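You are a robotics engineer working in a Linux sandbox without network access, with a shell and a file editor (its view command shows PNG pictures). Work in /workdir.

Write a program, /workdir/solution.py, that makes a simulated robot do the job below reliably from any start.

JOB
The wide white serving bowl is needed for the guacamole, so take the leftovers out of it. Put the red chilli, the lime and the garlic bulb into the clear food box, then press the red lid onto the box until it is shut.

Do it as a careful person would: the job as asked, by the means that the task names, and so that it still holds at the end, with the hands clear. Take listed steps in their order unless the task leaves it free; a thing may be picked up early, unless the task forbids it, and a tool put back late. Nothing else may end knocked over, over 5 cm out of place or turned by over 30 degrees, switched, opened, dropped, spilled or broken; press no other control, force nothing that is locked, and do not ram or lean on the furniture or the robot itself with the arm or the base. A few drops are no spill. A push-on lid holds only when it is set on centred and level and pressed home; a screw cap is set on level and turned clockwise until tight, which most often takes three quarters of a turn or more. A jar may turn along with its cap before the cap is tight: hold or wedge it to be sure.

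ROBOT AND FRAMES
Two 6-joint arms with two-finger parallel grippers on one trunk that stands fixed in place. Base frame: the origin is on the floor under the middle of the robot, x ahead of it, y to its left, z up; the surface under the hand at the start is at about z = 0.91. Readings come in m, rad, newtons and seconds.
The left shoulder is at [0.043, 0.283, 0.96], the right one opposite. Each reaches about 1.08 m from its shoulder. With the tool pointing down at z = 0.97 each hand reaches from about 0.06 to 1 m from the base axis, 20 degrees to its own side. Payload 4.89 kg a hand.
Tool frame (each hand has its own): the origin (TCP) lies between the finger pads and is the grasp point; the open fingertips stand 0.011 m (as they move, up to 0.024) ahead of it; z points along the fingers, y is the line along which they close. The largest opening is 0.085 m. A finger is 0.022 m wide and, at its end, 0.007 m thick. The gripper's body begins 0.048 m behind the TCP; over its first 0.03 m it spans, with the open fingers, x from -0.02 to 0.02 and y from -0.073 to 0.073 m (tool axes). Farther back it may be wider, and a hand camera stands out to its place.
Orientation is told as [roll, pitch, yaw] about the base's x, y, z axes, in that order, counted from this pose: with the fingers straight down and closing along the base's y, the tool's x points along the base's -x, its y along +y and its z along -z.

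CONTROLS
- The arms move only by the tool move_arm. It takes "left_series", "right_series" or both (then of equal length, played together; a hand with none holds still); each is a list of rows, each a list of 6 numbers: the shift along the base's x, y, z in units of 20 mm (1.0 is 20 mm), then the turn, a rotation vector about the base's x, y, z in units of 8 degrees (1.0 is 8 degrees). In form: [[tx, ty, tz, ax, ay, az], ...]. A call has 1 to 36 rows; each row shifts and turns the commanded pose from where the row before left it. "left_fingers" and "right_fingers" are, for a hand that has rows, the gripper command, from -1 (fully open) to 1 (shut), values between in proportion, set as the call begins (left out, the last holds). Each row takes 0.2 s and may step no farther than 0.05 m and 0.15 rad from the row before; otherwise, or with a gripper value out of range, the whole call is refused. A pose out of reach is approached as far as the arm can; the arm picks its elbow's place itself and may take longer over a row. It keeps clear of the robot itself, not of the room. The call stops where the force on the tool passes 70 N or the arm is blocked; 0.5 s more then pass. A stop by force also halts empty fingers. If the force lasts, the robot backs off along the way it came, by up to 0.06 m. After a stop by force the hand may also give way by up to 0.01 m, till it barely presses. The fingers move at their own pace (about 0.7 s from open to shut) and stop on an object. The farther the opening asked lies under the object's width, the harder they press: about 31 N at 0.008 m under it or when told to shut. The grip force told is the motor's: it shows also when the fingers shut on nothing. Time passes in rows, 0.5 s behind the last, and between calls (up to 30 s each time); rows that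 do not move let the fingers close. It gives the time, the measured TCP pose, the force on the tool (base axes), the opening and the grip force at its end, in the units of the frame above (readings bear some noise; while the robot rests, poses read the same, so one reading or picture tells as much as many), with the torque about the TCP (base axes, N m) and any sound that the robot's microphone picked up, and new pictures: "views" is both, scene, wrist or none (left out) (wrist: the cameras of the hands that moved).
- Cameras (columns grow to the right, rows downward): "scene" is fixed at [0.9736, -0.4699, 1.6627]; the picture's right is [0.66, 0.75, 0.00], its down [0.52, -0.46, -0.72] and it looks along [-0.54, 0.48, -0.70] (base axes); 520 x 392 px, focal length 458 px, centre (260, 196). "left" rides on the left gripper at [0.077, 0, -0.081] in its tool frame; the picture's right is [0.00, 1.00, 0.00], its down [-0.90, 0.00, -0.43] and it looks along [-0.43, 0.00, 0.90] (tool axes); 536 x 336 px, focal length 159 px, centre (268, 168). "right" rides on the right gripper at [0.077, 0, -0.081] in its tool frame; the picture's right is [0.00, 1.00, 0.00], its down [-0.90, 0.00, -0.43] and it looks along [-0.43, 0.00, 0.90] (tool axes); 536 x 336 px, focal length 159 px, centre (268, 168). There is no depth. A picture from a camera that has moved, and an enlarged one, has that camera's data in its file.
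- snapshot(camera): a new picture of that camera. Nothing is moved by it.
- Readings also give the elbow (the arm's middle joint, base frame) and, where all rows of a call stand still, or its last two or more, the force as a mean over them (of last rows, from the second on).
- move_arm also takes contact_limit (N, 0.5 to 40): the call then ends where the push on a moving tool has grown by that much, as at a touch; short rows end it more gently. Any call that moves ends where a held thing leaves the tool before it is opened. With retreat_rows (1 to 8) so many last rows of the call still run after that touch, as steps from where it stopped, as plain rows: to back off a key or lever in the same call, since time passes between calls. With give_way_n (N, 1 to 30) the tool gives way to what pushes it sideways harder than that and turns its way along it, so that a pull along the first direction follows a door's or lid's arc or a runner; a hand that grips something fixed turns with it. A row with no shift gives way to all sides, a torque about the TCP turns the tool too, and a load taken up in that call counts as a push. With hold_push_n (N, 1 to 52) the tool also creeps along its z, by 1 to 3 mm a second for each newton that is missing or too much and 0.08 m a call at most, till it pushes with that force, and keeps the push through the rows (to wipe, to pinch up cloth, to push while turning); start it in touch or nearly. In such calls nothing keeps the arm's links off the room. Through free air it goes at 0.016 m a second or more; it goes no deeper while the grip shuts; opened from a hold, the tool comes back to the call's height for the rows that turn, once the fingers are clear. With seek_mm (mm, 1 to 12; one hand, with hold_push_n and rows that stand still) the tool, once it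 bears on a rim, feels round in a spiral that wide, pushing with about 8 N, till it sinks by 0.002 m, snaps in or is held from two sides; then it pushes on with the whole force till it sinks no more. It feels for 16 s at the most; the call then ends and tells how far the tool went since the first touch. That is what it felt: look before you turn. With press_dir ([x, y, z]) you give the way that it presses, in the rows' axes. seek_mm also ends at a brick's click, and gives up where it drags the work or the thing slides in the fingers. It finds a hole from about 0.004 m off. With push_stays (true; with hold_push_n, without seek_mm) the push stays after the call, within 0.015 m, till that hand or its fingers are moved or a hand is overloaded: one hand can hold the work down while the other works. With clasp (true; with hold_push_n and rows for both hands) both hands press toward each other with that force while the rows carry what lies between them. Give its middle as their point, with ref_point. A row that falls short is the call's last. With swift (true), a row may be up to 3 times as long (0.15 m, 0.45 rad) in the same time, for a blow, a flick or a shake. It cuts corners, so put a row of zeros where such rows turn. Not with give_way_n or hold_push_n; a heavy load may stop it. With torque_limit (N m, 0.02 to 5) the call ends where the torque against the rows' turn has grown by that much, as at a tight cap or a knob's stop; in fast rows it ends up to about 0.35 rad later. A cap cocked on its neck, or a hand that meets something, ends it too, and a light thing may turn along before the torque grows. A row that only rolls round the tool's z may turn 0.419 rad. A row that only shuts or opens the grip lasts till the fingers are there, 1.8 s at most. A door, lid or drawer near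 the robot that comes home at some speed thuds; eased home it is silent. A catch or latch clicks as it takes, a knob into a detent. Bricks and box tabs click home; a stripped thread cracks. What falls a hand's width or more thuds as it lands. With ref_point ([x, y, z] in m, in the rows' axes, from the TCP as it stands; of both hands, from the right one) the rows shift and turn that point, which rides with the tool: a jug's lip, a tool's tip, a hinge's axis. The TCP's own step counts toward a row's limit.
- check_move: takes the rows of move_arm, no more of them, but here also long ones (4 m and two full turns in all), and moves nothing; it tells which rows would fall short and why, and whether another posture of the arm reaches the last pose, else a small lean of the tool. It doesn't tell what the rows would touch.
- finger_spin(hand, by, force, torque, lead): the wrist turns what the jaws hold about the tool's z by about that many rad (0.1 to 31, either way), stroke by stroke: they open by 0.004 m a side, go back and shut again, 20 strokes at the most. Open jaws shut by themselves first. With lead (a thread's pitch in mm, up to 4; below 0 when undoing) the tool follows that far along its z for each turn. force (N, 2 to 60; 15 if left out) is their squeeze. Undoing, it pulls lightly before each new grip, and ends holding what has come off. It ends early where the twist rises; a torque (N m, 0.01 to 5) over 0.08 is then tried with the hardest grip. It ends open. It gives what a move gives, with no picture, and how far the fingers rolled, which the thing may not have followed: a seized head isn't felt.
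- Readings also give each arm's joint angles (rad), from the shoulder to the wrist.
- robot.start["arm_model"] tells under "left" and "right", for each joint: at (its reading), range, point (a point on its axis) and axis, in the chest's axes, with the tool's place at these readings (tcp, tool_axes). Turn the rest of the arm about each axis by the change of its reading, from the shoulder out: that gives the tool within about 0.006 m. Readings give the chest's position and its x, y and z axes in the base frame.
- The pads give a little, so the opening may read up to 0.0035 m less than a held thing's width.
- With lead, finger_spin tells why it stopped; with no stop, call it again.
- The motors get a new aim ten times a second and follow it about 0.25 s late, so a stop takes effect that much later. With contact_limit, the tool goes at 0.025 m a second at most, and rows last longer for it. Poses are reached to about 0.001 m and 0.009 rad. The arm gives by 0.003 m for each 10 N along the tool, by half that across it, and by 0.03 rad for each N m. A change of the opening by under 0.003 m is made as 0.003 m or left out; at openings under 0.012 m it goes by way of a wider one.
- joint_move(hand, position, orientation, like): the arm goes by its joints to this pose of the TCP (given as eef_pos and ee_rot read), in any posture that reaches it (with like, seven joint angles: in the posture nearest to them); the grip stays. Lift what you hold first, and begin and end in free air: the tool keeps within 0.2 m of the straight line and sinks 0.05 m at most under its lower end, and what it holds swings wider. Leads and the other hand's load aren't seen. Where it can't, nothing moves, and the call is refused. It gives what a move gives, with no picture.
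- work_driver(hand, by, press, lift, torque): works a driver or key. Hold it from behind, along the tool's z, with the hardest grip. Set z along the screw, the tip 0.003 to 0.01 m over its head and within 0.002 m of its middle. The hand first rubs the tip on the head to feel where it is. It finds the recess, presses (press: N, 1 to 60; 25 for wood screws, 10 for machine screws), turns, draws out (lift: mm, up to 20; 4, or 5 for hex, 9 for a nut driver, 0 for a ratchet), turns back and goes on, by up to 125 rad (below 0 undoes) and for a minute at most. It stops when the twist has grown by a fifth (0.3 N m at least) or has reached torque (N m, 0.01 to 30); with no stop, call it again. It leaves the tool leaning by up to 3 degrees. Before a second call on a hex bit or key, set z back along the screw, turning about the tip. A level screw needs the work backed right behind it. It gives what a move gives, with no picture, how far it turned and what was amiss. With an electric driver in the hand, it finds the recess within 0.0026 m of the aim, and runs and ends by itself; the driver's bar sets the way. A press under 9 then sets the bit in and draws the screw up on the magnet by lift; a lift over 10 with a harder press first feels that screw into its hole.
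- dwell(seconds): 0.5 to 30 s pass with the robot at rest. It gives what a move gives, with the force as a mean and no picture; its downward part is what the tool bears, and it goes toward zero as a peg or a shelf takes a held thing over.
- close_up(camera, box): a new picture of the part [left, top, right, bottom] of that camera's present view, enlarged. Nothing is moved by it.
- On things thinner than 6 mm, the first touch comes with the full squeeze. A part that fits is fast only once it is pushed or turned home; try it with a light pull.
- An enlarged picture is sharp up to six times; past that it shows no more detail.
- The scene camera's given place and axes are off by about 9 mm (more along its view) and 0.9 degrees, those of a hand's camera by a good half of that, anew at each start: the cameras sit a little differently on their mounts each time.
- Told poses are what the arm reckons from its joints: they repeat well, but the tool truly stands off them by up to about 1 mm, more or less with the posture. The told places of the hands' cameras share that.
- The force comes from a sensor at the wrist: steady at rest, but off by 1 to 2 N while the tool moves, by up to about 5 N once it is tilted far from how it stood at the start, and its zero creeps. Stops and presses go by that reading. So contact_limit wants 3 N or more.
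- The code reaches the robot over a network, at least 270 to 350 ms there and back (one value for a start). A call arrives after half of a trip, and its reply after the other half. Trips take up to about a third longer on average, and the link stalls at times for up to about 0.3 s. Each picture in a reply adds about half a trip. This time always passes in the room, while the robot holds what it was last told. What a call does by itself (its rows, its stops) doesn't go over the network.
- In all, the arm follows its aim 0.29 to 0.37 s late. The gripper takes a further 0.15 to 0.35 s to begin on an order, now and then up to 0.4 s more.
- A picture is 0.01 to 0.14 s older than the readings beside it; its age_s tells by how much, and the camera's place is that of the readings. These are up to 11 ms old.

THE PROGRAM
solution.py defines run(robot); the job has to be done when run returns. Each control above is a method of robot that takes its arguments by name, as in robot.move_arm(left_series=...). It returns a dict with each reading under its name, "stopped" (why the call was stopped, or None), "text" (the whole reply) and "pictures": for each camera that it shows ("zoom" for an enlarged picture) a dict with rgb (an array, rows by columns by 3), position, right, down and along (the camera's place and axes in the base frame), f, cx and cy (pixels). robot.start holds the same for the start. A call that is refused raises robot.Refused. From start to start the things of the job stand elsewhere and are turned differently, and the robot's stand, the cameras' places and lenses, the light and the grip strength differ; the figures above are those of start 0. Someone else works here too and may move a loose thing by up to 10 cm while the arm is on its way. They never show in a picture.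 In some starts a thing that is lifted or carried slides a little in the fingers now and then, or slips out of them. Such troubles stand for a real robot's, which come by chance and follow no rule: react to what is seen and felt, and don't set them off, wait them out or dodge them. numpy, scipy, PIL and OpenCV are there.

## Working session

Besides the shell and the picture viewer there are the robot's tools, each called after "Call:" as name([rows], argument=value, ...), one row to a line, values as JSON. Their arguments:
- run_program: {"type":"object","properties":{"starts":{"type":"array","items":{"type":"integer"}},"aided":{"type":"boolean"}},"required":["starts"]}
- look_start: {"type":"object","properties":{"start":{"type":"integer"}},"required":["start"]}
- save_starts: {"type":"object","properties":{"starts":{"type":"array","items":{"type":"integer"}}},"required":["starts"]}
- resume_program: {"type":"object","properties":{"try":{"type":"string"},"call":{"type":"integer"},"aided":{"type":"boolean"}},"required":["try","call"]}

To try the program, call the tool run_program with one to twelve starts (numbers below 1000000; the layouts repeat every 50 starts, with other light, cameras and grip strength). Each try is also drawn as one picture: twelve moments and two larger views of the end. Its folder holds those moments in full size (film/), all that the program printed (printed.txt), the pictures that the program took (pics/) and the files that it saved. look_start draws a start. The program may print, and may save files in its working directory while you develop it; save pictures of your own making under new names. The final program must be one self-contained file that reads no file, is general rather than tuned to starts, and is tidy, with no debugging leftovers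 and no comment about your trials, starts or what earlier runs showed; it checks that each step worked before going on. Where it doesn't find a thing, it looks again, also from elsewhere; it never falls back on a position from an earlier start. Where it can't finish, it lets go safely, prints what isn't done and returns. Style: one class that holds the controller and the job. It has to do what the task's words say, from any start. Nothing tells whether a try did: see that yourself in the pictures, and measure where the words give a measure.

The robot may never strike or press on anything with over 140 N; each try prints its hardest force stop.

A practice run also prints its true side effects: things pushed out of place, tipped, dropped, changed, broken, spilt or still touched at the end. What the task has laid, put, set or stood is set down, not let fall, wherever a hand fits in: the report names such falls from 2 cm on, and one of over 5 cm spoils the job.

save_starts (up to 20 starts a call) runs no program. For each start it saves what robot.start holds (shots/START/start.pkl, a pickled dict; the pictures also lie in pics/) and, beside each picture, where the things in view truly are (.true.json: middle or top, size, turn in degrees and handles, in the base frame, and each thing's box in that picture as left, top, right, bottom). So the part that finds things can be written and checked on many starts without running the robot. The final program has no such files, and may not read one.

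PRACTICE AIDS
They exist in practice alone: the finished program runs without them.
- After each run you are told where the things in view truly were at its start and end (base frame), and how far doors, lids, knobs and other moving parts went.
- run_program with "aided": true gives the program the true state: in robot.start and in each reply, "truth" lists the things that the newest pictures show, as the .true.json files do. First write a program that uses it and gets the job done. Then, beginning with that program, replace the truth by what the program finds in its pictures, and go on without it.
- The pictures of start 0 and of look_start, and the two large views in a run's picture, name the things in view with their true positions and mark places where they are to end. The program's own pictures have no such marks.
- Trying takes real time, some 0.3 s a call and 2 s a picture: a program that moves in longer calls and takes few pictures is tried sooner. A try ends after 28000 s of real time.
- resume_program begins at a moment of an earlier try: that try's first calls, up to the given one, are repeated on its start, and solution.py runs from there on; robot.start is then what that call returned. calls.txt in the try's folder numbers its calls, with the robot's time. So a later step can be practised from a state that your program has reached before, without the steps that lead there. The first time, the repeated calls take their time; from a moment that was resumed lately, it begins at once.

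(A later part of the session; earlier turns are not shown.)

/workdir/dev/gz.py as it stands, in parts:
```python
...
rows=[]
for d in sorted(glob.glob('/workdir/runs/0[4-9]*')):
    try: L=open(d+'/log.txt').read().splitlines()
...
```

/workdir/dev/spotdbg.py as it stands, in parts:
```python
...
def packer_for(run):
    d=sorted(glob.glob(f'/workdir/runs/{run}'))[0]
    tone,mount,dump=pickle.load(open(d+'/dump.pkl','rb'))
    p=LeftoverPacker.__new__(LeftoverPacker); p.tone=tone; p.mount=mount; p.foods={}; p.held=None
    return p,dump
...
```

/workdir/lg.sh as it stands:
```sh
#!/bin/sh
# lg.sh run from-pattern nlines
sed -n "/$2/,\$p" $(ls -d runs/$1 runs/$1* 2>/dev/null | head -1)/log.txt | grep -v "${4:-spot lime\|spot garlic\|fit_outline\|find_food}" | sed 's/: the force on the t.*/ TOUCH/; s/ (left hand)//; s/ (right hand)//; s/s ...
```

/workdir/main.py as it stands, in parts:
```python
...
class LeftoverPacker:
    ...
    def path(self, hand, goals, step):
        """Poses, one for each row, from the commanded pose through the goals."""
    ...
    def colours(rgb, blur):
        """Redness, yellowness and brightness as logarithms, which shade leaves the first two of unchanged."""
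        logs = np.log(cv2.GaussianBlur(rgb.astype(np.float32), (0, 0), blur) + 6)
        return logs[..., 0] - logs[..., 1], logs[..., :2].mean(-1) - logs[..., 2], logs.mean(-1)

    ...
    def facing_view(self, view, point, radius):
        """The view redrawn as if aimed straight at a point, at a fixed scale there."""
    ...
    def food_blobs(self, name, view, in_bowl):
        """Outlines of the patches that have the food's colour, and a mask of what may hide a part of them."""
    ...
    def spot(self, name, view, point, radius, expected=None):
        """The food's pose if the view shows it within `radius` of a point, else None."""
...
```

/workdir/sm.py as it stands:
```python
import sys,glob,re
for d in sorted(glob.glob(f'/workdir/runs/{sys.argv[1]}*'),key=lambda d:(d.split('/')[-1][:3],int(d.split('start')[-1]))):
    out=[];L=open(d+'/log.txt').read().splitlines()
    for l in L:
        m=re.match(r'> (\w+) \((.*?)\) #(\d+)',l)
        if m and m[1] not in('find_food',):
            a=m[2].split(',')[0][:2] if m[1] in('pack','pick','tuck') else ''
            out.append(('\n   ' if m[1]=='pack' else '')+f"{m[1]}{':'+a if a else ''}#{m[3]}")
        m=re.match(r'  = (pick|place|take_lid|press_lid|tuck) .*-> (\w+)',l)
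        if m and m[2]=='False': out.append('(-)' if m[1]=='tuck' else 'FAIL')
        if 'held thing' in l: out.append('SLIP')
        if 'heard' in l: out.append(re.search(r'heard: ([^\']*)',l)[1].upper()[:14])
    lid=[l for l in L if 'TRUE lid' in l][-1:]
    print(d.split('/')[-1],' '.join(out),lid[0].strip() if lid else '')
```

Call:
run_program(starts=[131,129,130,21,32,38,150,151,152,153,154,155], aided=true)

```text
start 131: the program ran to its end; ended at 355 s after 150 calls; force stops 0; side effects: none; picture: runs/072_start131/film.png
truly, at the start (base frame, m): chilli middle [0.744, 0.204, 0.928], turned -108.0 degrees; food box middle [0.709, -0.062, 0.94], turned -40.0 degrees; lime middle [0.715, 0.227, 0.941], turned -34.0 degrees; garlic bulb middle [0.695, 0.183, 0.948], turned -41.0 degrees; lid middle [0.521, -0.21, 0.918], turned -90.0 degrees
truly, at the end (base frame, m): chilli middle [0.718, -0.041, 0.921], turned -31.0 degrees; food box middle [0.709, -0.062, 0.94], turned -40.0 degrees; lime middle [0.743, -0.096, 0.938], turned 45.0 degrees; garlic bulb middle [0.702, -0.064, 0.94], turned 31.0 degrees; potato masher middle [0.76, 0.57, 0.94], turned -90.0 degrees
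truly, parts that move: third worktop cupboard drawer slides from 0 (shut) to 340 (open) mm: 0 at the start, 0 to 0 on the way, 0 at the end; fourth worktop cupboard drawer slides from 0 (shut) to 340 (open) mm: 0 at the start, 0 to 0 on the way, 0 at the end
sim time 354.5 calls 150

start 129: the program ran to its end; ended at 301 s after 135 calls; force stops 0; side effects: none; picture: runs/072_start129/film.png
truly, at the start (base frame, m): chilli middle [0.644, 0.154, 0.928], turned -108.0 degrees; food box middle [0.709, -0.114, 0.94], turned 145.0 degrees; lime middle [0.615, 0.177, 0.941], turned -34.0 degrees; garlic bulb middle [0.595, 0.133, 0.948], turned -41.0 degrees; serving bowl middle [0.64, 0.15, 0.96], turned -90.0 degrees; lid middle [0.507, -0.26, 0.918], turned -90.0 degrees; potato masher middle [0.66, 0.52, 0.94], turned -90.0 degrees
truly, at the end (base frame, m): chilli middle [0.69, -0.126, 0.922], turned 146.0 degrees; food box middle [0.704, -0.107, 0.94], turned 145.0 degrees; lime middle [0.686, -0.087, 0.938], turned -132.0 degrees; garlic bulb middle [0.735, -0.12, 0.94], turned -132.0 degrees; potato masher middle [0.66, 0.52, 0.94], turned -90.0 degrees; fork middle [0.74, 0.52, 0.921], turned -90.0 degrees
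sim time 301.1 calls 135

start 130: the program ran to its end; ended at 346 s after 150 calls; force stops 0; side effects: none; picture: runs/072_start130/film.png
truly, at the start (base frame, m): chilli middle [0.644, 0.204, 0.928], turned -108.0 degrees; food box middle [0.706, -0.027, 0.94], turned -101.0 degrees; lime middle [0.615, 0.227, 0.941], turned -34.0 degrees; garlic bulb middle [0.595, 0.183, 0.948], turned -41.0 degrees; serving bowl middle [0.64, 0.2, 0.96], turned -90.0 degrees; lid middle [0.58, -0.283, 0.918], turned -90.0 degrees
truly, at the end (base frame, m): chilli middle [0.727, -0.031, 0.923], turned -91.0 degrees; food box middle [0.705, -0.032, 0.94], turned -99.0 degrees; lime middle [0.694, -0.059, 0.937], turned -26.0 degrees; garlic bulb middle [0.701, -0.005, 0.942], turned -17.0 degrees; potato masher middle [0.66, 0.57, 0.94], turned -90.0 degrees; fork middle [0.74, 0.57, 0.921], turned -90.0 degrees
sim time 346.2 calls 150

start 21: the program ran to its end; ended at 565 s after 227 calls; force stops 0; side effects: none; picture: runs/072_start21/film.png
truly, at the start (base frame, m): chilli middle [0.744, 0.154, 0.928], turned -108.0 degrees; food box middle [0.8, -0.128, 0.94], turned 10.0 degrees; lime middle [0.715, 0.177, 0.941], turned -34.0 degrees; garlic bulb middle [0.695, 0.133, 0.948], turned -41.0 degrees; lid middle [0.649, -0.26, 0.918], turned -90.0 degrees; black phone middle [0.878, -0.304, 0.914], turned -85.0 degrees; fourth worktop cupboard drawer middle [0.685, -0.42, 0.761], slid to 0.0 (shut 0.0, open 0.34)
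truly, at the end (base frame, m): chilli middle [0.804, -0.151, 0.921], turned -166.0 degrees; food box middle [0.8, -0.128, 0.94], turned 10.0 degrees; lime middle [0.766, -0.128, 0.938], turned 88.0 degrees; garlic bulb middle [0.829, -0.119, 0.931], turned 131.0 degrees; potato masher middle [0.76, 0.52, 0.94], turned -90.0 degrees
truly, parts that move: fourth worktop cupboard drawer slides from 0 (shut) to 340 (open) mm: 0 at the start, 0 to 0 on the way, 0 at the end; second worktop cupboard drawer slides from 0 (shut) to 340 (open) mm: 0 at the start, 0 to 0 on the way, 0 at the end
sim time 564.5 calls 227

start 32: the program ran to its end; ended at 312 s after 142 calls; force stops 0; side effects: none; picture: runs/072_start32/film.png
truly, at the start (base frame, m): chilli middle [0.694, 0.204, 0.928], turned -108.0 degrees; food box middle [0.625, -0.175, 0.94], turned 147.0 degrees; lime middle [0.665, 0.227, 0.941], turned -34.0 degrees; garlic bulb middle [0.645, 0.183, 0.948], turned -41.0 degrees; lid middle [0.63, -0.383, 0.918], turned -90.0 degrees; black phone middle [0.828, -0.254, 0.914], turned -85.0 degrees; serving bowl middle [0.69, 0.2, 0.96], turned -90.0 degrees
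truly, at the end (base frame, m): chilli middle [0.615, -0.196, 0.926], turned 149.0 degrees; food box middle [0.627, -0.176, 0.94], turned 147.0 degrees; lime middle [0.603, -0.152, 0.939], turned 47.0 degrees; garlic bulb middle [0.65, -0.183, 0.94], turned -128.0 degrees; potato masher middle [0.71, 0.57, 0.94], turned -90.0 degrees
truly, parts that move: fourth worktop cupboard drawer slides from 0 (shut) to 340 (open) mm: 0 at the start, 0 to 0 on the way, 0 at the end; third worktop cupboard drawer slides from 0 (shut) to 340 (open) mm: 0 at the start, 0 to 0 on the way, 0 at the end
sim time 311.6 calls 142

start 38: the program ran to its end; ended at 365 s after 150 calls; force stops 0; side effects: none; picture: runs/072_start38/film.png
truly, at the start (base frame, m): chilli middle [0.694, 0.254, 0.928], turned -108.0 degrees; food box middle [0.468, -0.132, 0.94], turned 97.0 degrees; lime middle [0.665, 0.277, 0.941], turned -34.0 degrees; garlic bulb middle [0.645, 0.233, 0.948], turned -41.0 degrees; lid middle [0.63, -0.216, 0.918], turned -90.0 degrees; serving bowl middle [0.69, 0.25, 0.96], turned -90.0 degrees
truly, at the end (base frame, m): chilli middle [0.49, -0.124, 0.922], turned -77.0 degrees; food box middle [0.468, -0.132, 0.94], turned 97.0 degrees; lime middle [0.464, -0.167, 0.937], turned -39.0 degrees; garlic bulb middle [0.46, -0.113, 0.94], turned -29.0 degrees; potato masher middle [0.71, 0.62, 0.94], turned -90.0 degrees
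sim time 364.7 calls 150

start 150: the program ran to its end; ended at 386 s after 164 calls; force stops 0; side effects: none; picture: runs/072_start150/film.png
truly, at the start (base frame, m): chilli middle [0.694, 0.204, 0.928], turned -108.0 degrees; food box middle [0.652, -0.096, 0.94], turned 95.0 degrees; lime middle [0.665, 0.227, 0.941], turned -34.0 degrees; garlic bulb middle [0.645, 0.183, 0.948], turned -41.0 degrees; serving bowl middle [0.69, 0.2, 0.96], turned -90.0 degrees; lid middle [0.63, -0.341, 0.918], turned -90.0 degrees; black phone middle [0.828, -0.254, 0.914], turned -85.0 degrees
truly, at the end (base frame, m): chilli middle [0.676, -0.106, 0.922], turned -81.0 degrees; food box middle [0.654, -0.109, 0.94], turned 96.0 degrees; lime middle [0.65, -0.135, 0.938], turned -166.0 degrees; garlic bulb middle [0.644, -0.081, 0.94], turned 0.0 degrees; potato masher middle [0.71, 0.57, 0.94], turned -90.0 degrees
sim time 386.1 calls 164

start 151: the program ran to its end; ended at 332 s after 139 calls; force stops 0; side effects: none; picture: runs/072_start151/film.png
truly, at the start (base frame, m): chilli middle [0.694, 0.154, 0.928], turned -108.0 degrees; food box middle [0.706, -0.121, 0.94], turned 54.0 degrees; lime middle [0.665, 0.177, 0.941], turned -34.0 degrees; garlic bulb middle [0.645, 0.133, 0.948], turned -41.0 degrees; serving bowl middle [0.69, 0.15, 0.96], turned -90.0 degrees
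truly, at the end (base frame, m): chilli middle [0.722, -0.138, 0.922], turned -122.0 degrees; food box middle [0.703, -0.125, 0.94], turned 54.0 degrees; lime middle [0.681, -0.144, 0.938], turned -45.0 degrees; garlic bulb middle [0.711, -0.102, 0.94], turned -42.0 degrees; potato masher middle [0.71, 0.52, 0.94], turned -90.0 degrees
sim time 331.3 calls 139

start 152: the program ran to its end; ended at 309 s after 135 calls; force stops 0; side effects: none; picture: runs/072_start152/film.png
truly, at the start (base frame, m): chilli middle [0.644, 0.204, 0.928], turned -108.0 degrees; food box middle [0.488, -0.173, 0.94], turned -56.0 degrees; lime middle [0.615, 0.227, 0.941], turned -34.0 degrees; garlic bulb middle [0.595, 0.183, 0.948], turned -41.0 degrees; serving bowl middle [0.64, 0.2, 0.96], turned -90.0 degrees; lid middle [0.58, -0.391, 0.918], turned -90.0 degrees; black phone middle [0.778, -0.254, 0.914], turned -85.0 degrees
truly, at the end (base frame, m): chilli middle [0.514, -0.165, 0.923], turned -59.0 degrees; food box middle [0.492, -0.175, 0.94], turned -56.0 degrees; lime middle [0.504, -0.203, 0.938], turned -123.0 degrees; garlic bulb middle [0.472, -0.156, 0.94], turned 1.0 degrees; potato masher middle [0.66, 0.57, 0.94], turned -90.0 degrees; fork middle [0.74, 0.57, 0.921], turned -90.0 degrees; tomato middle [0.72, 0.769, 0.935], turned -90.0 degrees; lid middle [0.492, -0.175, 0.969], turned -56.0 degrees
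sim time 308.4 calls 135

start 153: the program ran to its end; ended at 441 s after 174 calls; force stops 0; side effects: none; picture: runs/072_start153/film.png
truly, at the start (base frame, m): chilli middle [0.744, 0.254, 0.928], turned -108.0 degrees; food box middle [0.826, -0.013, 0.94], turned 91.0 degrees; lime middle [0.715, 0.277, 0.941], turned -34.0 degrees; garlic bulb middle [0.695, 0.233, 0.948], turned -41.0 degrees; lid middle [0.582, -0.16, 0.918], turned -90.0 degrees
truly, at the end (base frame, m): chilli middle [0.851, -0.011, 0.922], turned -82.0 degrees; food box middle [0.829, -0.014, 0.94], turned 90.0 degrees; lime middle [0.825, -0.061, 0.938], turned 169.0 degrees; garlic bulb middle [0.823, 0.003, 0.94], turned -23.0 degrees; potato masher middle [0.76, 0.62, 0.94], turned -90.0 degrees
truly, parts that move: third worktop cupboard drawer slides from 0 (shut) to 340 (open) mm: 0 at the start, 0 to 0 on the way, 0 at the end; fourth worktop cupboard drawer slides from 0 (shut) to 340 (open) mm: 0 at the start, 0 to 0 on the way, 0 at the end
sim time 440.9 calls 174

start 154: the program ran to its end; ended at 317 s after 135 calls; force stops 0; side effects: none; picture: runs/072_start154/film.png
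truly, at the start (base frame, m): chilli middle [0.744, 0.204, 0.928], turned -108.0 degrees; food box middle [0.656, -0.159, 0.94], turned -13.0 degrees; lime middle [0.715, 0.227, 0.941], turned -34.0 degrees; garlic bulb middle [0.695, 0.183, 0.948], turned -41.0 degrees
truly, at the end (base frame, m): chilli middle [0.641, -0.18, 0.923], turned 168.0 degrees; food box middle [0.648, -0.157, 0.94], turned -11.0 degrees; lime middle [0.627, -0.148, 0.938], turned 68.0 degrees; garlic bulb middle [0.679, -0.155, 0.94], turned -107.0 degrees; potato masher middle [0.76, 0.57, 0.94], turned -90.0 degrees
truly, parts that move: fourth worktop cupboard drawer slides from 0 (shut) to 340 (open) mm: 0 at the start, 0 to 0 on the way, 0 at the end; third worktop cupboard drawer slides from 0 (shut) to 340 (open) mm: 0 at the start, 0 to 0 on the way, 0 at the end
sim time 316.8 calls 135

start 155: the program ran to its end; ended at 355 s after 144 calls; force stops 0; side effects: none; picture: runs/072_start155/film.png
truly, at the start (base frame, m): chilli middle [0.694, 0.154, 0.928], turned -108.0 degrees; food box middle [0.734, -0.108, 0.94], turned 20.0 degrees; lime middle [0.665, 0.177, 0.941], turned -34.0 degrees; garlic bulb middle [0.645, 0.133, 0.948], turned -41.0 degrees; serving bowl middle [0.69, 0.15, 0.96], turned -90.0 degrees; lid middle [0.577, -0.26, 0.918], turned -90.0 degrees
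truly, at the end (base frame, m): chilli middle [0.735, -0.132, 0.922], turned -152.0 degrees; food box middle [0.724, -0.112, 0.94], turned 21.0 degrees; lime middle [0.7, -0.116, 0.937], turned -77.0 degrees; garlic bulb middle [0.743, -0.1, 0.943], turned -158.0 degrees; potato masher middle [0.71, 0.52, 0.94], turned -90.0 degrees
sim time 354.6 calls 144
```

```bash
cd /workdir && python3 sm.py 072; sed -i "s#runs/0\[4-9\]\*#runs/'+(sys.argv[1] if len(sys.argv)>1 else '0[4-9]')+'*#" dev/gz2.py; python3 dev/gz2.py 072
```

```text
072_start21 
   pack:ch#9 set_aside#13 pick:ga#13 pick:ch#28 place#37 tuck:ch#51 tuck:ch#61 (-) 
   pack:li#61 pick:li#64 place#73 tuck:li#87 tuck:li#97 (-) 
   pack:ga#97 pick:ga#100 place#108 SLIP FAIL search_counter#118 search_counter#160 pick:ga#167 FAIL search_counter#176 pick:ga#183 place#191 take_lid#208 lay_lid#214 press_lid#222 SNAP TRUE lid ([0.8, -0.128, 0.969], -170.0, 0)
072_start32 
   pack:ch#9 set_aside#12 pick:ga#12 pick:ch#28 place#36 tuck:ch#49 tuck:ch#57 (-) 
   pack:li#57 pick:li#60 place#68 tuck:li#81 tuck:li#89 (-) 
   pack:ga#89 pick:ga#92 place#100 take_lid#116 lay_lid#122 nudge_lid#130 press_lid#137 SNAP TRUE lid ([0.627, -0.176, 0.969], -33.0, 0)
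072_start38 
   pack:ch#9 set_aside#12 pick:ga#12 set_aside#27 pick:li#27 pick:ch#43 place#51 tuck:ch#64 tuck:ch#72 (-) 
   pack:li#72 pick:li#75 place#83 tuck:li#96 tuck:li#104 (-) 
   pack:ga#104 pick:ga#107 place#115 take_lid#131 lay_lid#137 press_lid#145 SNAP TRUE lid ([0.468, -0.132, 0.969], -83.0, 0)
072_start129 
   pack:ch#9 set_aside#13 pick:ga#13 pick:ch#28 place#36 tuck:ch#49 tuck:ch#57 (-) 
   pack:li#57 pick:li#60 place#68 tuck:li#81 
   pack:ga#89 pick:ga#92 place#100 take_lid#116 lay_lid#122 press_lid#130 SNAP TRUE lid ([0.704, -0.107, 0.969], -35.0, 0)
072_start130 
   pack:ch#9 set_aside#12 pick:ga#12 set_aside#28 pick:ga#28 pick:ch#43 place#51 tuck:ch#64 tuck:ch#72 (-) 
   pack:li#72 pick:li#75 place#83 tuck:li#96 
   pack:ga#104 pick:ga#107 place#115 take_lid#131 lay_lid#137 press_lid#145 SNAP TRUE lid ([0.705, -0.032, 0.969], -99.0, 0)
072_start131 
   pack:ch#9 set_aside#12 pick:ga#12 set_aside#28 pick:li#28 pick:ch#43 place#51 tuck:ch#64 tuck:ch#72 (-) 
   pack:li#72 pick:li#75 place#83 tuck:li#96 tuck:li#104 (-) 
   pack:ga#104 pick:ga#107 place#115 take_lid#131 lay_lid#137 press_lid#145 SNAP TRUE lid ([0.709, -0.062, 0.969], -40.0, 0)
072_start150 
   pack:ch#9 set_aside#12 pick:ga#12 set_aside#28 pick:ga#28 pick:ch#43 place#51 tuck:ch#64 tuck:ch#72 (-) 
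   pack:li#72 pick:li#75 place#83 tuck:li#96 
   pack:ga#104 pick:ga#107 place#115 take_lid#131 lay_lid#137 nudge_lid#145 nudge_lid#152 press_lid#159 SNAP TRUE lid ([0.654, -0.109, 0.969], -84.0, 0)
072_start151 
   pack:ch#9 set_aside#13 pick:ga#13 pick:ch#28 place#36 tuck:ch#49 tuck:ch#57 (-) 
   pack:li#57 pick:li#60 place#68 tuck:li#81 
   pack:ga#89 pick:ga#92 place#100 take_lid#116 lay_lid#122 press_lid#130 FAIL press_lid#134 SNAP TRUE lid ([0.703, -0.125, 0.969], -126.0, 0)
072_start152 
   pack:ch#9 set_aside#12 pick:ga#12 pick:ch#28 place#36 tuck:ch#49 tuck:ch#57 (-) 
   pack:li#57 pick:li#60 place#68 tuck:li#81 tuck:li#89 (-) 
   pack:ga#89 pick:ga#92 place#100 take_lid#116 lay_lid#122 press_lid#130 SNAP TRUE lid ([0.492, -0.175, 0.969], -56.0, 0)
072_start153 
   pack:ch#9 set_aside#12 pick:ga#12 pick:ch#27 place#35 tuck:ch#49 tuck:ch#59 (-) 
   pack:li#59 pick:li#62 place#70 tuck:li#84 tuck:li#94 (-) 
   pack:ga#94 pick:ga#97 place#105 take_lid#121 lay_lid#127 SLIP take_lid#133 FAIL take_lid#146 lay_lid#152 SLIP take_lid#155 lay_lid#161 press_lid#169 SNAP TRUE lid ([0.829, -0.014, 0.969], -90.0, 0)
072_start154 
   pack:ch#9 set_aside#12 pick:ga#12 pick:ch#28 place#36 tuck:ch#49 tuck:ch#57 (-) 
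   pack:li#57 pick:li#60 place#68 tuck:li#81 
   pack:ga#89 pick:ga#92 place#100 take_lid#116 lay_lid#122 press_lid#130 SNAP TRUE lid ([0.648, -0.157, 0.969], -11.0, 0)
072_start155 
   pack:ch#9 set_aside#13 pick:ga#13 pick:ch#28 place#36 tuck:ch#49 tuck:ch#59 (-) 
   pack:li#59 pick:li#62 place#70 tuck:li#83 
   pack:ga#91 pick:ga#94 place#102 take_lid#125 lay_lid#131 press_lid#139 SNAP TRUE lid ([0.724, -0.112, 0.969], -159.0, 0)
0.943 39 g (-21, -5) li (24, -6) ch (-3, 22) ang 6 bow 0.45 072_start155
0.942 11 g (-26, -8) li (28, -7) ch (-4, 22) ang 6 bow 0.35 072_start130
0.94 0 g (-32, -8) li (27, -7) ch (1, 23) ang -1 bow 0.44 072_start129
0.94 0 g (-5, -7) li (48, -6) ch (-6, 21) ang 10 bow 0.88 072_start131
0.94 0 g (-29, -7) li (25, -7) ch (-1, 23) ang 2 bow 0.53 072_start150
0.94 0 g (-23, -7) li (28, -7) ch (-1, 23) ang 3 bow 0.65 072_start151
0.94 1 g (-26, -7) li (30, -6) ch (5, 25) ang -4 bow 0.47 072_start152
0.94 0 g (-17, -6) li (47, -4) ch (-3, 23) ang 6 bow 0.69 072_start153
0.94 0 g (-30, -8) li (22, -5) ch (2, 24) ang -2 bow 0.54 072_start154
0.94 9 g (-24, -6) li (34, -7) ch (0, 24) ang 0 bow 0.36 072_start32
0.94 0 g (-20, -7) li (34, -9) ch (-5, 23) ang 5 bow 0.96 072_start38
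0.931 133 g (-31, -4) li (33, -6) ch (-1, 24) ang 3 bow 0.98 072_start21
inward bows
12
```

```bash
cd /workdir && awk '/> pack \(garlic/{f=1} /> take_lid/{exit} f' runs/072_start21/log.txt | grep -vE "THING|spot (chilli|lime)|fit_outline" | awk '/spot garlic bulb -> None/{n++; next} {if(n) print "   (" n " None)"; n=0; print}' | cut -c1-170 | sed -n '18,125p'; ./lg.sh 072_start151 "> press_lid" 24 "THING" | cut -c1-220
```

```text
> place () #108
  = plan_release  -> {cost=0.0334 position=[0.8246, -0.1216, 0.9634] over=[0.8246, -0.1216, 1.0175] axes=R(h=127.6,z=[0.38, -0.14, -0.91]) opening=0.0653 fall=0.0180}
      TRUE garlic bulb ([0.778, -0.168, 1.06], -33.0, 23)
    #109 t=302.8 l rows=28 [0.7734, -0.1616, 1.0719] [0.265, 0.234, -2.759] w=0.0528/8.6 F=[-1.6, -0.4, -0.5]   E=[1.0, -0.8, 0.5]
      TRUE garlic bulb ([0.713, -0.231, 0.937], -34.0, 100)
      TRUE lid ([0.647, -0.261, 0.918], -89.0, 0)
    #110 t=304.2 l rows=1 [0.7664, -0.1593, 1.0593] [0.211, 0.187, -2.768] w=0.0483/0.1 F=[-0.8, -1.2, -0.4] stopped in row 1 (left hand): the held thing lefe  E=[-0.2, -
      TRUE garlic bulb ([0.728, -0.261, 0.93], -25.0, 130)
      TRUE garlic bulb ([0.728, -0.272, 0.927], 6.0, 134)
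   (1 None)
  = place  -> False
> find_food (garlic bulb,box) #112
      TRUE garlic bulb ([0.727, -0.272, 0.926], 4.0, 135)
    #113 t=306.9 l rows=1 [0.7663, -0.1594, 1.0596] [0.212, 0.189, -2.768] w=0.0483/0.2 F=[-0.6, -1.0, -0.7]   E=[0.2, -0.0, 0.3]
   (1 None)
    #116 t=311.2 l rows=10 [0.6946, 0.1152, 1.1083] [-0.002, 0.004, -2.496] w=0.0483/0.1 F=[0.6, -1.0, 0.6]   E=[-0.2, 0.2, -0.1]
   (1 None)
> search_counter (garlic bulb,[0.765, -0.1613, 1.0518]) #118
    #119 t=317.6 l rows=19 [0.4186, 0.5597, 1.1892] [-0.001, 0.002, 0.004] w=0.0483/0.1 F=[0.7, -0.3, 0.2]   E=[-1.2, 0.0, -0.6]
    #120 t=321.8 r rows=16 [0.8062, -0.2001, 1.1497] [0.005, 0.003, -0.752] w=0.0/15.6 F=[0.0, 0.0, -0.3]   E=[-0.6, -0.1, -0.0]
   (3 None)
  = spot garlic bulb -> {centre=[0.7146, -0.2762, 0.9361] axis=[0.3465, -0.938, 0.0] bow=[0.0, 0.0, -0.0] error=0.0027}
    #122 t=325.1 r rows=6 [0.7555, -0.3152, 1.0601] [0.007, 0.003, -0.752] w=0.0/16.0 F=[0.3, 0.1, -0.3]   E=[-0.4, -0.2, 0.4]
   (6 None)
    #124 t=329.7 r rows=11 [0.4196, -0.5603, 1.1899] [0.009, 0.0, -0.009] w=0.0/15.1 F=[0.1, 0.4, -0.5]   E=[-0.4, -0.3, -0.1]
    #125 t=334.2 l rows=17 [0.6079, 0.0006, 1.1484] [-0.001, 0.002, 0.002] w=0.0483/0.1 F=[-0.4, 0.7, -0.3]   E=[0.6, 1.0, -0.6]
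   (8 None)
    #127 t=338.8 l rows=9 [0.6078, 0.2696, 1.1495] [-0.003, 0.002, 0.002] w=0.0483/0.0 F=[0.4, -0.1, 0.5]   E=[0.8, -0.4, 0.5]
   (8 None)
    #129 t=343.9 r rows=11 [0.607, -0.2705, 1.1484] [-0.004, 0.009, 0.0] w=0.0/15.8 F=[-0.2, 0.5, 0.8]   E=[-0.1, -0.5, -0.1]
   (9 None)
    #131 t=348.3 l rows=8 [0.8071, 0.1993, 1.1497] [-0.001, 0.002, 0.002] w=0.0483/0.1 F=[0.3, -0.2, 0.4]   E=[-0.3, -0.2, 0.6]
   (7 None)
    #133 t=353.3 l rows=13 [0.4204, 0.5598, 1.1902] [-0.005, -0.002, 0.002] w=0.0483/0.1 F=[0.5, -0.4, 0.6]   E=[0.3, 0.5, -0.5]
    #134 t=356.1 r rows=8 [0.8073, -0.2, 1.1488] [-0.004, 0.009, 0.002] w=0.0/15.6 F=[-0.7, -0.7, -0.2]   E=[-1.1, 0.6, 0.4]
   (4 None)
  = spot garlic bulb -> {centre=[0.7296, -0.2708, 0.9344] axis=[0.9991, 0.0414, 0.0] bow=[-0.0, 0.0, 0.0] error=0.0023}
    #136 t=359.2 r rows=5 [0.7869, -0.2715, 1.0587] [-0.005, 0.005, 0.0] w=0.0/16.1 F=[-0.5, 0.1, 0.5]   E=[-0.0, -0.7, -0.1]
   (5 None)
    #138 t=363.9 r rows=12 [0.4207, -0.5596, 1.1896] [-0.003, 0.0, 0.0] w=0.0/15.8 F=[0.2, 0.4, 0.6]   E=[0.4, 1.1, -0.1]
    #139 t=367.4 l rows=13 [0.4782, 0.1492, 1.1489] [-0.002, 0.002, 0.002] w=0.0483/0.1 F=[-0.1, 0.0, 0.3]   E=[0.1, -0.3, -0.4]
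   (9 None)
    #141 t=372.7 l rows=11 [0.4192, 0.5606, 1.1903] [-0.007, 0.0, 0.002] w=0.0483/0.1 F=[0.0, -0.4, 0.6]   E=[-0.8, 0.6, 0.3]
    #142 t=376.2 r rows=13 [0.4777, -0.1496, 1.1491] [-0.007, 0.005, 0.002] w=0.0/15.9 F=[-0.7, -0.5, -0.1]   E=[0.2, 0.6, 0.8]
   (9 None)
    #144 t=381.0 l rows=9 [0.6579, 0.4803, 1.1494] [-0.002, 0.001, 0.002] w=0.0483/0.1 F=[0.0, -0.3, 0.5]   E=[1.2, -0.3, -0.4]
   (9 None)
    #146 t=386.0 r rows=12 [0.6582, -0.4808, 1.1483] [-0.005, 0.005, 0.0] w=0.0/16.3 F=[-0.5, -0.5, -0.5]   E=[0.4, -0.7, -0.9]
   (8 None)
  = spot garlic bulb -> {centre=[0.7282, -0.2738, 0.9355] axis=[0.3664, 0.9305, 0.0] bow=[-0.0, 0.0, 0.0] error=0.0018}
    #148 t=390.4 r rows=9 [0.7846, -0.2725, 1.0593] [-0.007, 0.005, 0.002] w=0.0/15.9 F=[-0.5, -0.8, 0.1]   E=[-0.6, 1.3, 0.3]
   (1 None)
  = search_counter garlic bulb -> False
    #150 t=394.5 r rows=12 [0.4201, -0.5598, 1.1898] [-0.005, 0.002, 0.0] w=0.0/15.9 F=[-1.1, -0.1, -0.2]   E=[0.1, 0.2, -0.2]
    #151 t=399.0 l rows=17 [0.801, -0.0808, 1.0605] [-0.155, 0.141, 1.801] w=0.0483/0.1 F=[-0.2, -0.5, 0.3]   E=[-0.2, 0.6, -0.6]
   (1 None)
    #154 t=401.7 l rows=1 [0.801, -0.0805, 1.0526] [-0.155, 0.141, 1.801] w=0.0483/0.1 F=[0.2, -0.6, 0.5]   E=[-0.2, 0.1, 0.1]
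   (1 None)
    #156 t=405.7 l rows=10 [0.7272, 0.2057, 1.1085] [-0.005, 0.003, 1.809] w=0.0483/0.1 F=[0.6, -0.2, 0.8]   E=[0.6, -0.0, 0.3]
   (1 None)
    #159 t=410.3 l rows=12 [0.7917, 0.1782, 1.0585] [0.002, 0.007, 0.515] w=0.0483/0.1 F=[0.2, -0.2, 0.3]   E=[0.9, 0.1, -0.5]
   (1 None)
> search_counter (garlic bulb,[0.765, -0.1613, 1.0518]) #160
    #161 t=414.8 l rows=14 [0.419, 0.5597, 1.1904] [-0.005, 0.002, 0.005] w=0.0483/0.1 F=[0.5, -0.2, -0.2]   E=[-1.0, -0.3, 0.4]
    #162 t=419.0 r rows=16 [0.8073, -0.2003, 1.1492] [-0.011, 0.003, -0.742] w=0.0/16.2 F=[-0.2, -0.4, 0.2]   E=[0.1, -0.6, 0.5]
  = spot garlic bulb -> {centre=[0.7311, -0.2704, 0.9358] axis=[-0.1847, 0.9828, 0.0] bow=[-0.0, -0.0, 0.0] error=0.0024}
    #164 t=421.9 r rows=6 [0.7732, -0.3095, 1.0595] [0.0, 0.004, -0.742] w=0.0/15.8 F=[-0.2, -0.4, 0.1]   E=[-0.4, -0.3, 0.3]
   (3 None)
  = spot garlic bulb -> {centre=[0.7291, -0.271, 0.9351] axis=[-0.3258, 0.9454, 0.0] bow=[-0.0, -0.0, 0.0] error=0.0024}
    #166 t=424.2 r rows=1 [0.7718, -0.3092, 1.0597] [0.0, 0.002, -0.742] w=0.0/16.2 F=[0.3, -0.4, 0.7]   E=[0.5, 0.8, 0.2]
  = spot garlic bulb -> {centre=[0.7302, -0.2723, 0.9342] axis=[-0.9865, 0.1639, 0.0] bow=[-0.0, -0.0, 0.0] error=0.0025}
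  = search_counter garlic bulb -> True
  = find_food garlic bulb -> None
  = plan_grasp garlic bulb -> {score=-0.0075 position=[0.7302, -0.2723, 0.9412] axes=R(h=-174.4,z=[0.0, 0.0, -1.0]) opening=0.0760 width=0.0520 room=0.0132}
> pick (garlic bulb,right) #167
    #168 t=428.4 r rows=8 [0.7302, -0.2717, 1.0411] [0.007, 0.0, 0.094] w=0.0765/0.0 F=[-0.2, -0.4, 0.3]   E=[-0.6, 0.3, -0.8]
   (1 None)
  = pick garlic bulb -> False
> find_food (garlic bulb,bowl) #169
    #170 t=432.0 r rows=11 [0.42, -0.5602, 1.1904] [0.007, -0.007, 0.001] w=0.0765/0.1 F=[-0.3, 0.1, 0.1]   E=[-0.0, -0.8, 0.5]
    #171 t=436.4 l rows=17 [0.7971, 0.1503, 1.1087] [-0.002, 0.007, 0.005] w=0.0483/0.0 F=[0.3, 0.1, 0.2]   E=[0.1, 0.2, -0.3]
   (1 None)
    #174 t=442.1 l rows=17 [0.8006, -0.0806, 1.0619] [-0.159, 0.144, 1.8] w=0.0483/0.0 F=[0.5, 0.0, 0.3]   E=[-0.1, 0.0, 0.8]
   (1 None)
> search_counter (garlic bulb,[0.7302, -0.2723, 0.9342]) #176
    #177 t=448.5 l rows=18 [0.4192, 0.5598, 1.1897] [-0.002, 0.0, 0.004] w=0.0483/0.0 F=[0.6, 0.0, 0.5]   E=[-0.8, -0.2, -0.3]
    #178 t=452.4 r rows=14 [0.7876, -0.2728, 1.149] [0.004, -0.002, 0.002] w=0.0765/0.0 F=[0.3, -0.1, 0.1]   E=[-0.4, -0.4, -0.3]
   (4 None)
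  = spot garlic bulb -> {centre=[0.7293, -0.2727, 0.9352] axis=[-0.9229, 0.3852, 0.0] bow=[-0.0, -0.0, 0.0] error=0.0016}
    #180 t=455.4 r rows=3 [0.7865, -0.2723, 1.0594] [0.006, -0.002, 0.002] w=0.0765/0.0 F=[0.7, -0.3, 1.4]   E=[-0.2, 0.9, 0.4]
   (1 None)
  = spot garlic bulb -> {centre=[0.7281, -0.2646, 0.9353] axis=[-0.987, 0.1606, 0.0] bow=[-0.0, -0.0, 0.0] error=0.0030}
    #182 t=457.5 r rows=1 [0.7854, -0.2647, 1.0593] [0.004, -0.002, 0.002] w=0.0765/0.1 F=[-0.8, -0.3, -0.1]   E=[0.1, -0.5, -0.1]
  = spot garlic bulb -> {centre=[0.7294, -0.2718, 0.9353] axis=[0.9023, 0.4311, 0.0] bow=[-0.0, 0.0, 0.0] error=0.0028}
  = search_counter garlic bulb -> True
  = find_food garlic bulb -> None
  = plan_grasp garlic bulb -> {score=-0.0075 position=[0.7294, -0.2718, 0.9423] axes=R(h=175.5,z=[0.0, 0.0, -1.0]) opening=0.0760 width=0.0520 room=0.0143}
> pick (garlic bulb,right) #183
    #184 t=460.0 r rows=4 [0.7294, -0.2713, 1.0428] [0.006, -0.001, -0.082] w=0.0765/0.1 F=[-0.5, -0.3, 0.5]   E=[-0.3, 0.6, 0.2]
   (1 None)
    #186 t=465.5 r rows=19 [0.73, -0.2717, 0.9548] [0.006, -0.001, -0.082] w=0.0765/0.2 F=[-0.1, -0.5, 0.3]   E=[0.6, -0.4, -0.5]
    #187 t=468.2 r rows=9 [0.7298, -0.2718, 0.9416] [0.006, -0.001, -0.082] w=0.0765/0.1 F=[-0.6, -0.6, 0.6]   E=[-0.2, -0.1, -0.7]
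    #188 t=469.8 r rows=1 [0.7297, -0.2718, 0.9416] [0.006, -0.001, -0.082] w=0.0584/0.1 F=[-0.6, -0.5, 0.7]   E=[-0.1, 0.0, 0.0]
    #189 t=470.9 r rows=1 [0.7297, -0.2718, 0.9416] [0.006, -0.001, -0.082] w=0.0584/0.0 F=[-0.7, -0.6, 0.8]   E=[0.0, 0.0, 0.0]
      TRUE garlic bulb ([0.727, -0.271, 0.926], 4.0, 135)
    #190 t=473.3 r rows=1 [0.7297, -0.2717, 0.9419] [0.006, -0.001, -0.082] w=0.0568/22.0 F=[-0.9, -0.3, 1.0]   E=[0.0, 0.1, 0.3]
      TRUE garlic bulb ([0.727, -0.271, 1.026], 4.0, 135)
    #191 t=476.0 r rows=9 [0.7295, -0.2717, 1.0416] [0.006, 0.0, -0.082] w=0.0568/21.6 F=[-0.8, -0.3, -0.7]   E=[-0.2, 0.0, -0.3]
> press_lid (right) #130
#131 t=313.4 r rows=4 [0.7022, -0.1251, 1.0279] [0.002, 0.002, 0.942] w=0.0/28.6 F=[-0.2, -0.2, 0.9]   E=[0.7, -0.0, -0.2]
= fit_outline lid -> {position=[0.7201, -0.1374, 0.91] axes=R(h=54.3,z=[0.0, 0.0, 1.0]) share=0.3379 count=49 sure=False}
= rough_lid  -> {position=[0.643, -0.2114, 1.026] axes=R(h=-17.5,z=[-0.91, -0.05, 0.41]) error=0.0000}
= fit_outline lid -> {position=[0.7023, -0.1246, 0.9638] axes=R(h=54.3,z=[-0.0, 0.01, 1.0]) share=1.0000 count=107 sure=False}
= fit_outline lid -> {position=[0.643, -0.2114, 1.026] axes=R(h=-17.5,z=[-0.91, -0.05, 0.41]) share=0.0000 count=0 sure=False}
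= press_lid right -> False
#133 t=316.1 r rows=4 [0.7352, -0.0788, 1.0625] [0.002, 0.004, 0.942] w=0.0/28.6 F=[-0.7, -0.4, 0.1]   E=[-0.3, 0.1, 0.4]
= fit_outline lid -> {position=[0.7074, -0.1324, 0.91] axes=R(h=54.3,z=[0.0, 0.0, 1.0]) share=0.2500 count=41 sure=False}
= rough_lid  -> {position=[0.6998, -0.1241, 0.9651] axes=R(h=-126.2,z=[-0.16, 0.04, 0.99]) error=0.0001}
= fit_outline lid -> {position=[0.7018, -0.1248, 0.964] axes=R(h=54.3,z=[-0.0, -0.0, 1.0]) share=1.0000 count=127 sure=True}
= off_seat  -> (0.0000,-0.0068)
> press_lid (right) #134
#135 t=318.6 r rows=4 [0.7016, -0.1253, 1.028] [0.002, 0.002, 0.942] w=0.0/28.5 F=[-0.3, -0.2, 0.5]   E=[0.2, -0.0, -0.3]
= fit_outline lid -> {position=[0.7202, -0.1372, 0.91] axes=R(h=54.3,z=[0.0, 0.0, 1.0]) share=0.3379 count=49 sure=False}
= rough_lid  -> {position=[0.6446, -0.209, 1.0165] axes=R(h=-48.1,z=[0.47, -0.81, 0.35]) error=0.0002}
= fit_outline lid -> {position=[0.7023, -0.1245, 0.9638] axes=R(h=54.3,z=[-0.0, 0.01, 1.0]) share=1.0000 count=108 sure=True}
TRUE chilli ([0.722, -0.138, 0.922], -122.0, 132)
TRUE food box ([0.703, -0.125, 0.94], 54.0, 0)
TRUE lime ([0.681, -0.144, 0.938], -45.0, 9)
TRUE garlic bulb ([0.711, -0.102, 0.94], -42.0, 0)
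TRUE lid ([0.703, -0.125, 0.969], -126.0, 0)
#137 t=325.7 r rows=28 [0.7028, -0.1253, 0.9985] [-0.011, -0.005, 0.943] w=0.0/24.7 F=[-0.4, 0.2, 5.1] row 27: the force on thet ['heard: snap'] E=[1.2, 0.0, 25.5]
#138 t=327.4 r rows=4 [0.701, -0.1249, 1.0273] [0.018, 0.007, 0.942] w=0.0/28.0 F=[-0.3, -0.1, 0.3]   E=[-0.8, -0.1, -1.3]
```

```bash
cd /workdir && cat dev/spotdbg.py; python3 dev/spotdbg.py 072_start21 "garlic bulb" 123 137 149 169 181 185
```

```text
import sys,pickle,glob
sys.path.insert(0,'/workdir')
import numpy as np, cv2
import main
from main import *
def packer_for(run):
    d=sorted(glob.glob(f'/workdir/runs/{run}'))[0]
    tone,mount,dump=pickle.load(open(d+'/dump.pkl','rb'))
    p=LeftoverPacker.__new__(LeftoverPacker); p.tone=tone; p.mount=mount; p.foods={}; p.held=None
    return p,dump
if __name__=="__main__":
    p,dump=packer_for(sys.argv[1]); food=sys.argv[2]; calls=[int(x) for x in sys.argv[3:]]
    tiles=[]
    for name,a,k,out,n,things,truth in dump:
        if name=='spot' and a[0].startswith(food) and n in calls:
            p.things=things
            nm,view,point,radius=a[:4]
            v=p.facing_view(view,point,radius+HALF_LENGTH[nm]+0.02)
            outl,hiding=p.food_blobs(nm,v,p.vessel_at(point)=='bowl')
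            im=v.rgb.copy(); im2=v.rgb.copy(); im2[hiding]=(0,0,255)
            for o in outl: cv2.polylines(im2,[o],True,(255,0,0),1)
            r=p.spot(*a,**k)
            print(n,len(outl),r)
            tiles.append(np.vstack([cv2.resize(im,(330,330)),cv2.resize(im2,(330,330))]))
    cv2.imwrite('/workdir/v/spot.png',np.hstack(tiles)[...,::-1])
123 0 None
123 1 None
123 0 None
123 0 None
123 0 None
123 0 None
137 0 None
137 0 None
137 0 None
137 0 None
137 0 None
149 0 None
169 0 None
181 1 None
181 1 namespace(centre=array([ 0.7281345 , -0.26460962,  0.93528265]), axis=array([-0.98701864,  0.16060573,  0.        ]), bow=array([-0., -0.,  0.]), error=np.float64(0.0029964022257640836))
185 0 None
```

```bash
cd /workdir && cat > dev/gdbg.py <<'EOF'
import sys
sys.path.insert(0,'/workdir/dev')
from spotdbg import *
p,dump=packer_for(sys.argv[1]); calls=[int(x) for x in sys.argv[2:]]
tiles=[];done=set()
for name,a,k,out,n,things,truth in dump:
    if name=='spot' and a[0].startswith('garlic') and n in calls and n not in done:
        done.add(n); p.things=things
        nm,view,point,radius=a[:4]
        v=p.facing_view(view,point,0.06); tone=p.tone[v.camera]
        red,yellow,bright=(l-x for l,x in zip(p.colours(v.rgb,1.0),(tone.red,tone.yellow,tone.bright)))
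        pink=red-0.3*yellow
        outl,hiding=p.food_blobs(nm,v,False)
        im2=v.rgb.copy(); im2[hiding]=(0,0,255)
        for o in outl: cv2.polylines(im2,[o],True,(255,0,0),1)
        g=lambda x,lo,hi: np.dstack([np.clip((x-lo)/(hi-lo)*255,0,255).astype(np.uint8)]*3)
        c=red.shape[0]//2; s=slice(c-20,c+20)
        print(n,v.camera,tone,[round(float(np.median(x[s,s])),3) for x in (red,yellow,bright,pink)])
        tiles.append(np.vstack([cv2.resize(x,(240,240)) for x in (v.rgb,im2,g(pink,-0.06,0.12),g(yellow,-0.4,0.2))]))
cv2.imwrite('/workdir/v/spot.png',np.hstack(tiles)[...,::-1])
EOF
python3 dev/gdbg.py 072_start21 123 137 149 169 181 185
```

```text
123 right namespace(red=np.float32(0.11940193), yellow=np.float32(0.43585753), bright=np.float32(4.722888)) [0.012, -0.144, -0.121, 0.039]
137 right namespace(red=np.float32(0.11940193), yellow=np.float32(0.43585753), bright=np.float32(4.722888)) [-0.039, -0.196, 0.165, 0.02]
149 right namespace(red=np.float32(0.11940193), yellow=np.float32(0.43585753), bright=np.float32(4.722888)) [-0.039, -0.2, 0.19, 0.021]
169 right namespace(red=np.float32(0.11940193), yellow=np.float32(0.43585753), bright=np.float32(4.722888)) [-0.036, -0.193, 0.229, 0.023]
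181 right namespace(red=np.float32(0.11940193), yellow=np.float32(0.43585753), bright=np.float32(4.722888)) [-0.018, -0.167, -0.04, 0.03]
185 right namespace(red=np.float32(0.11940193), yellow=np.float32(0.43585753), bright=np.float32(4.722888)) [-0.036, -0.193, 0.145, 0.023]
```

View /workdir/v/spot.png

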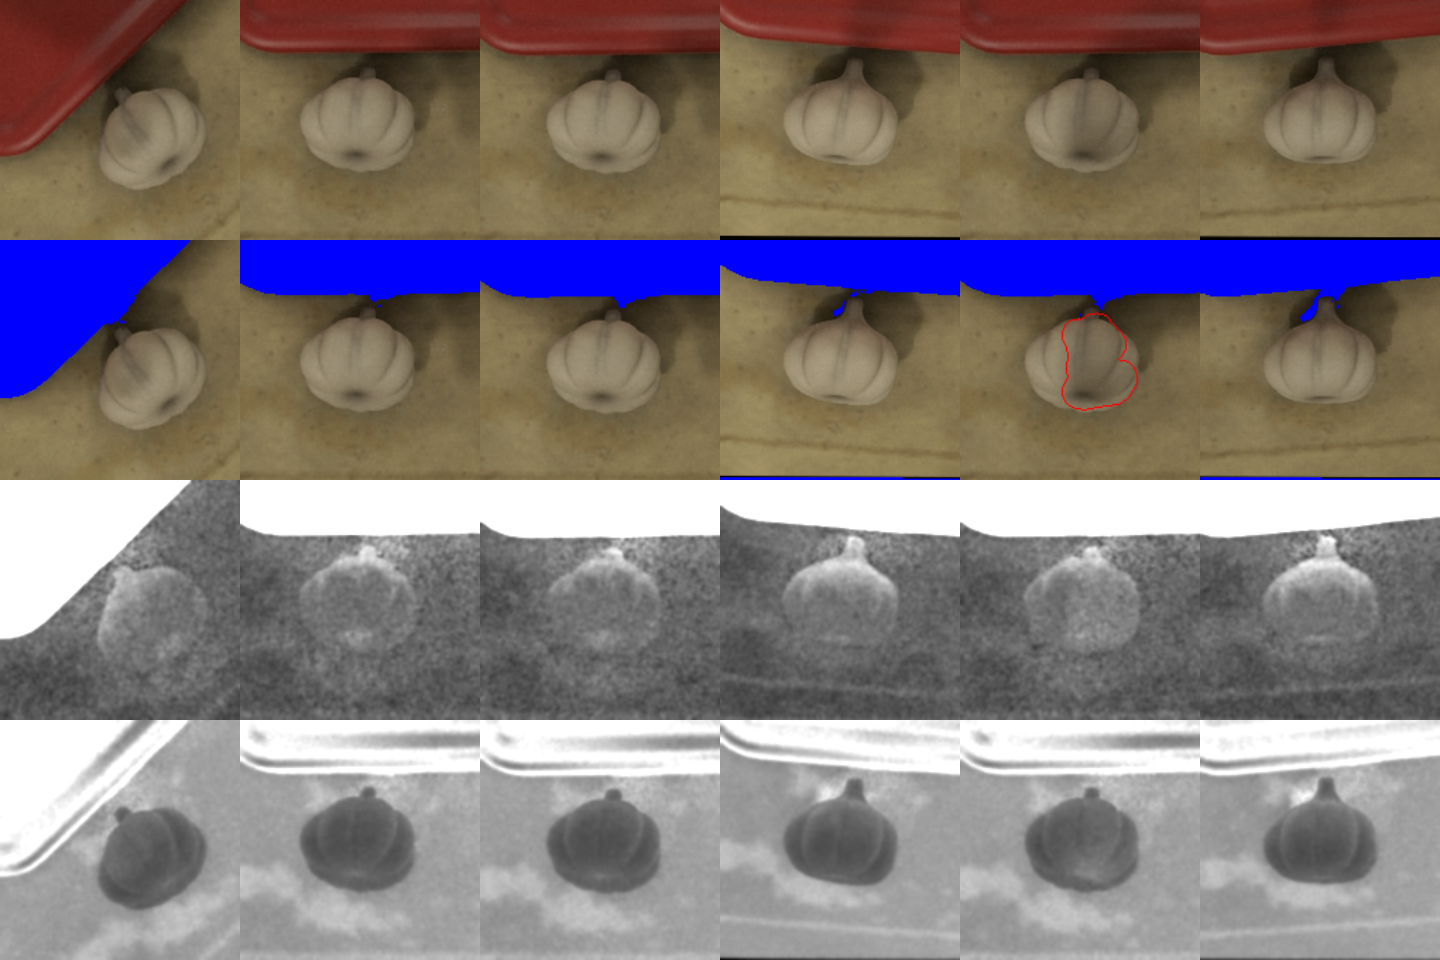

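```bash
cd /workdir && cat dev/gre.py; nproc
```

```text
import sys; sys.path.insert(0,'/workdir/dev')
from spotdbg import *
import os
from multiprocessing import Pool
FOOD=sys.argv[1]
def one(run):
    try: p,dump=packer_for(run)
    except Exception as e: return []
    rows=[]
    for item in dump:
        if len(item)!=7: return []
        name,a,k,out,n,things,truth=item
        if name=='spot' and a[0].startswith(FOOD) and a[0] in truth:
            p.things=things
            r=p.spot(*a,**k); t=np.array(truth[a[0]][0],float)
            d=lambda f: None if f is None else round(float(np.linalg.norm((f.centre-t)[:2])),3)
            rows.append((run,n,a[1].camera,str(p.vessel_at(a[2])),a[3],d(out),d(r)))
    return rows
runs=sorted(os.path.basename(d) for d in glob.glob('/workdir/runs/06*') if os.path.exists(d+'/dump.pkl'))
with Pool(2) as P: R=sum(P.map(one,runs),[])
print(len(R))
for r in R:
    if (r[5] is None)!=(r[6] is None) or (r[6] or 0)>0.02: print(r)
2
```

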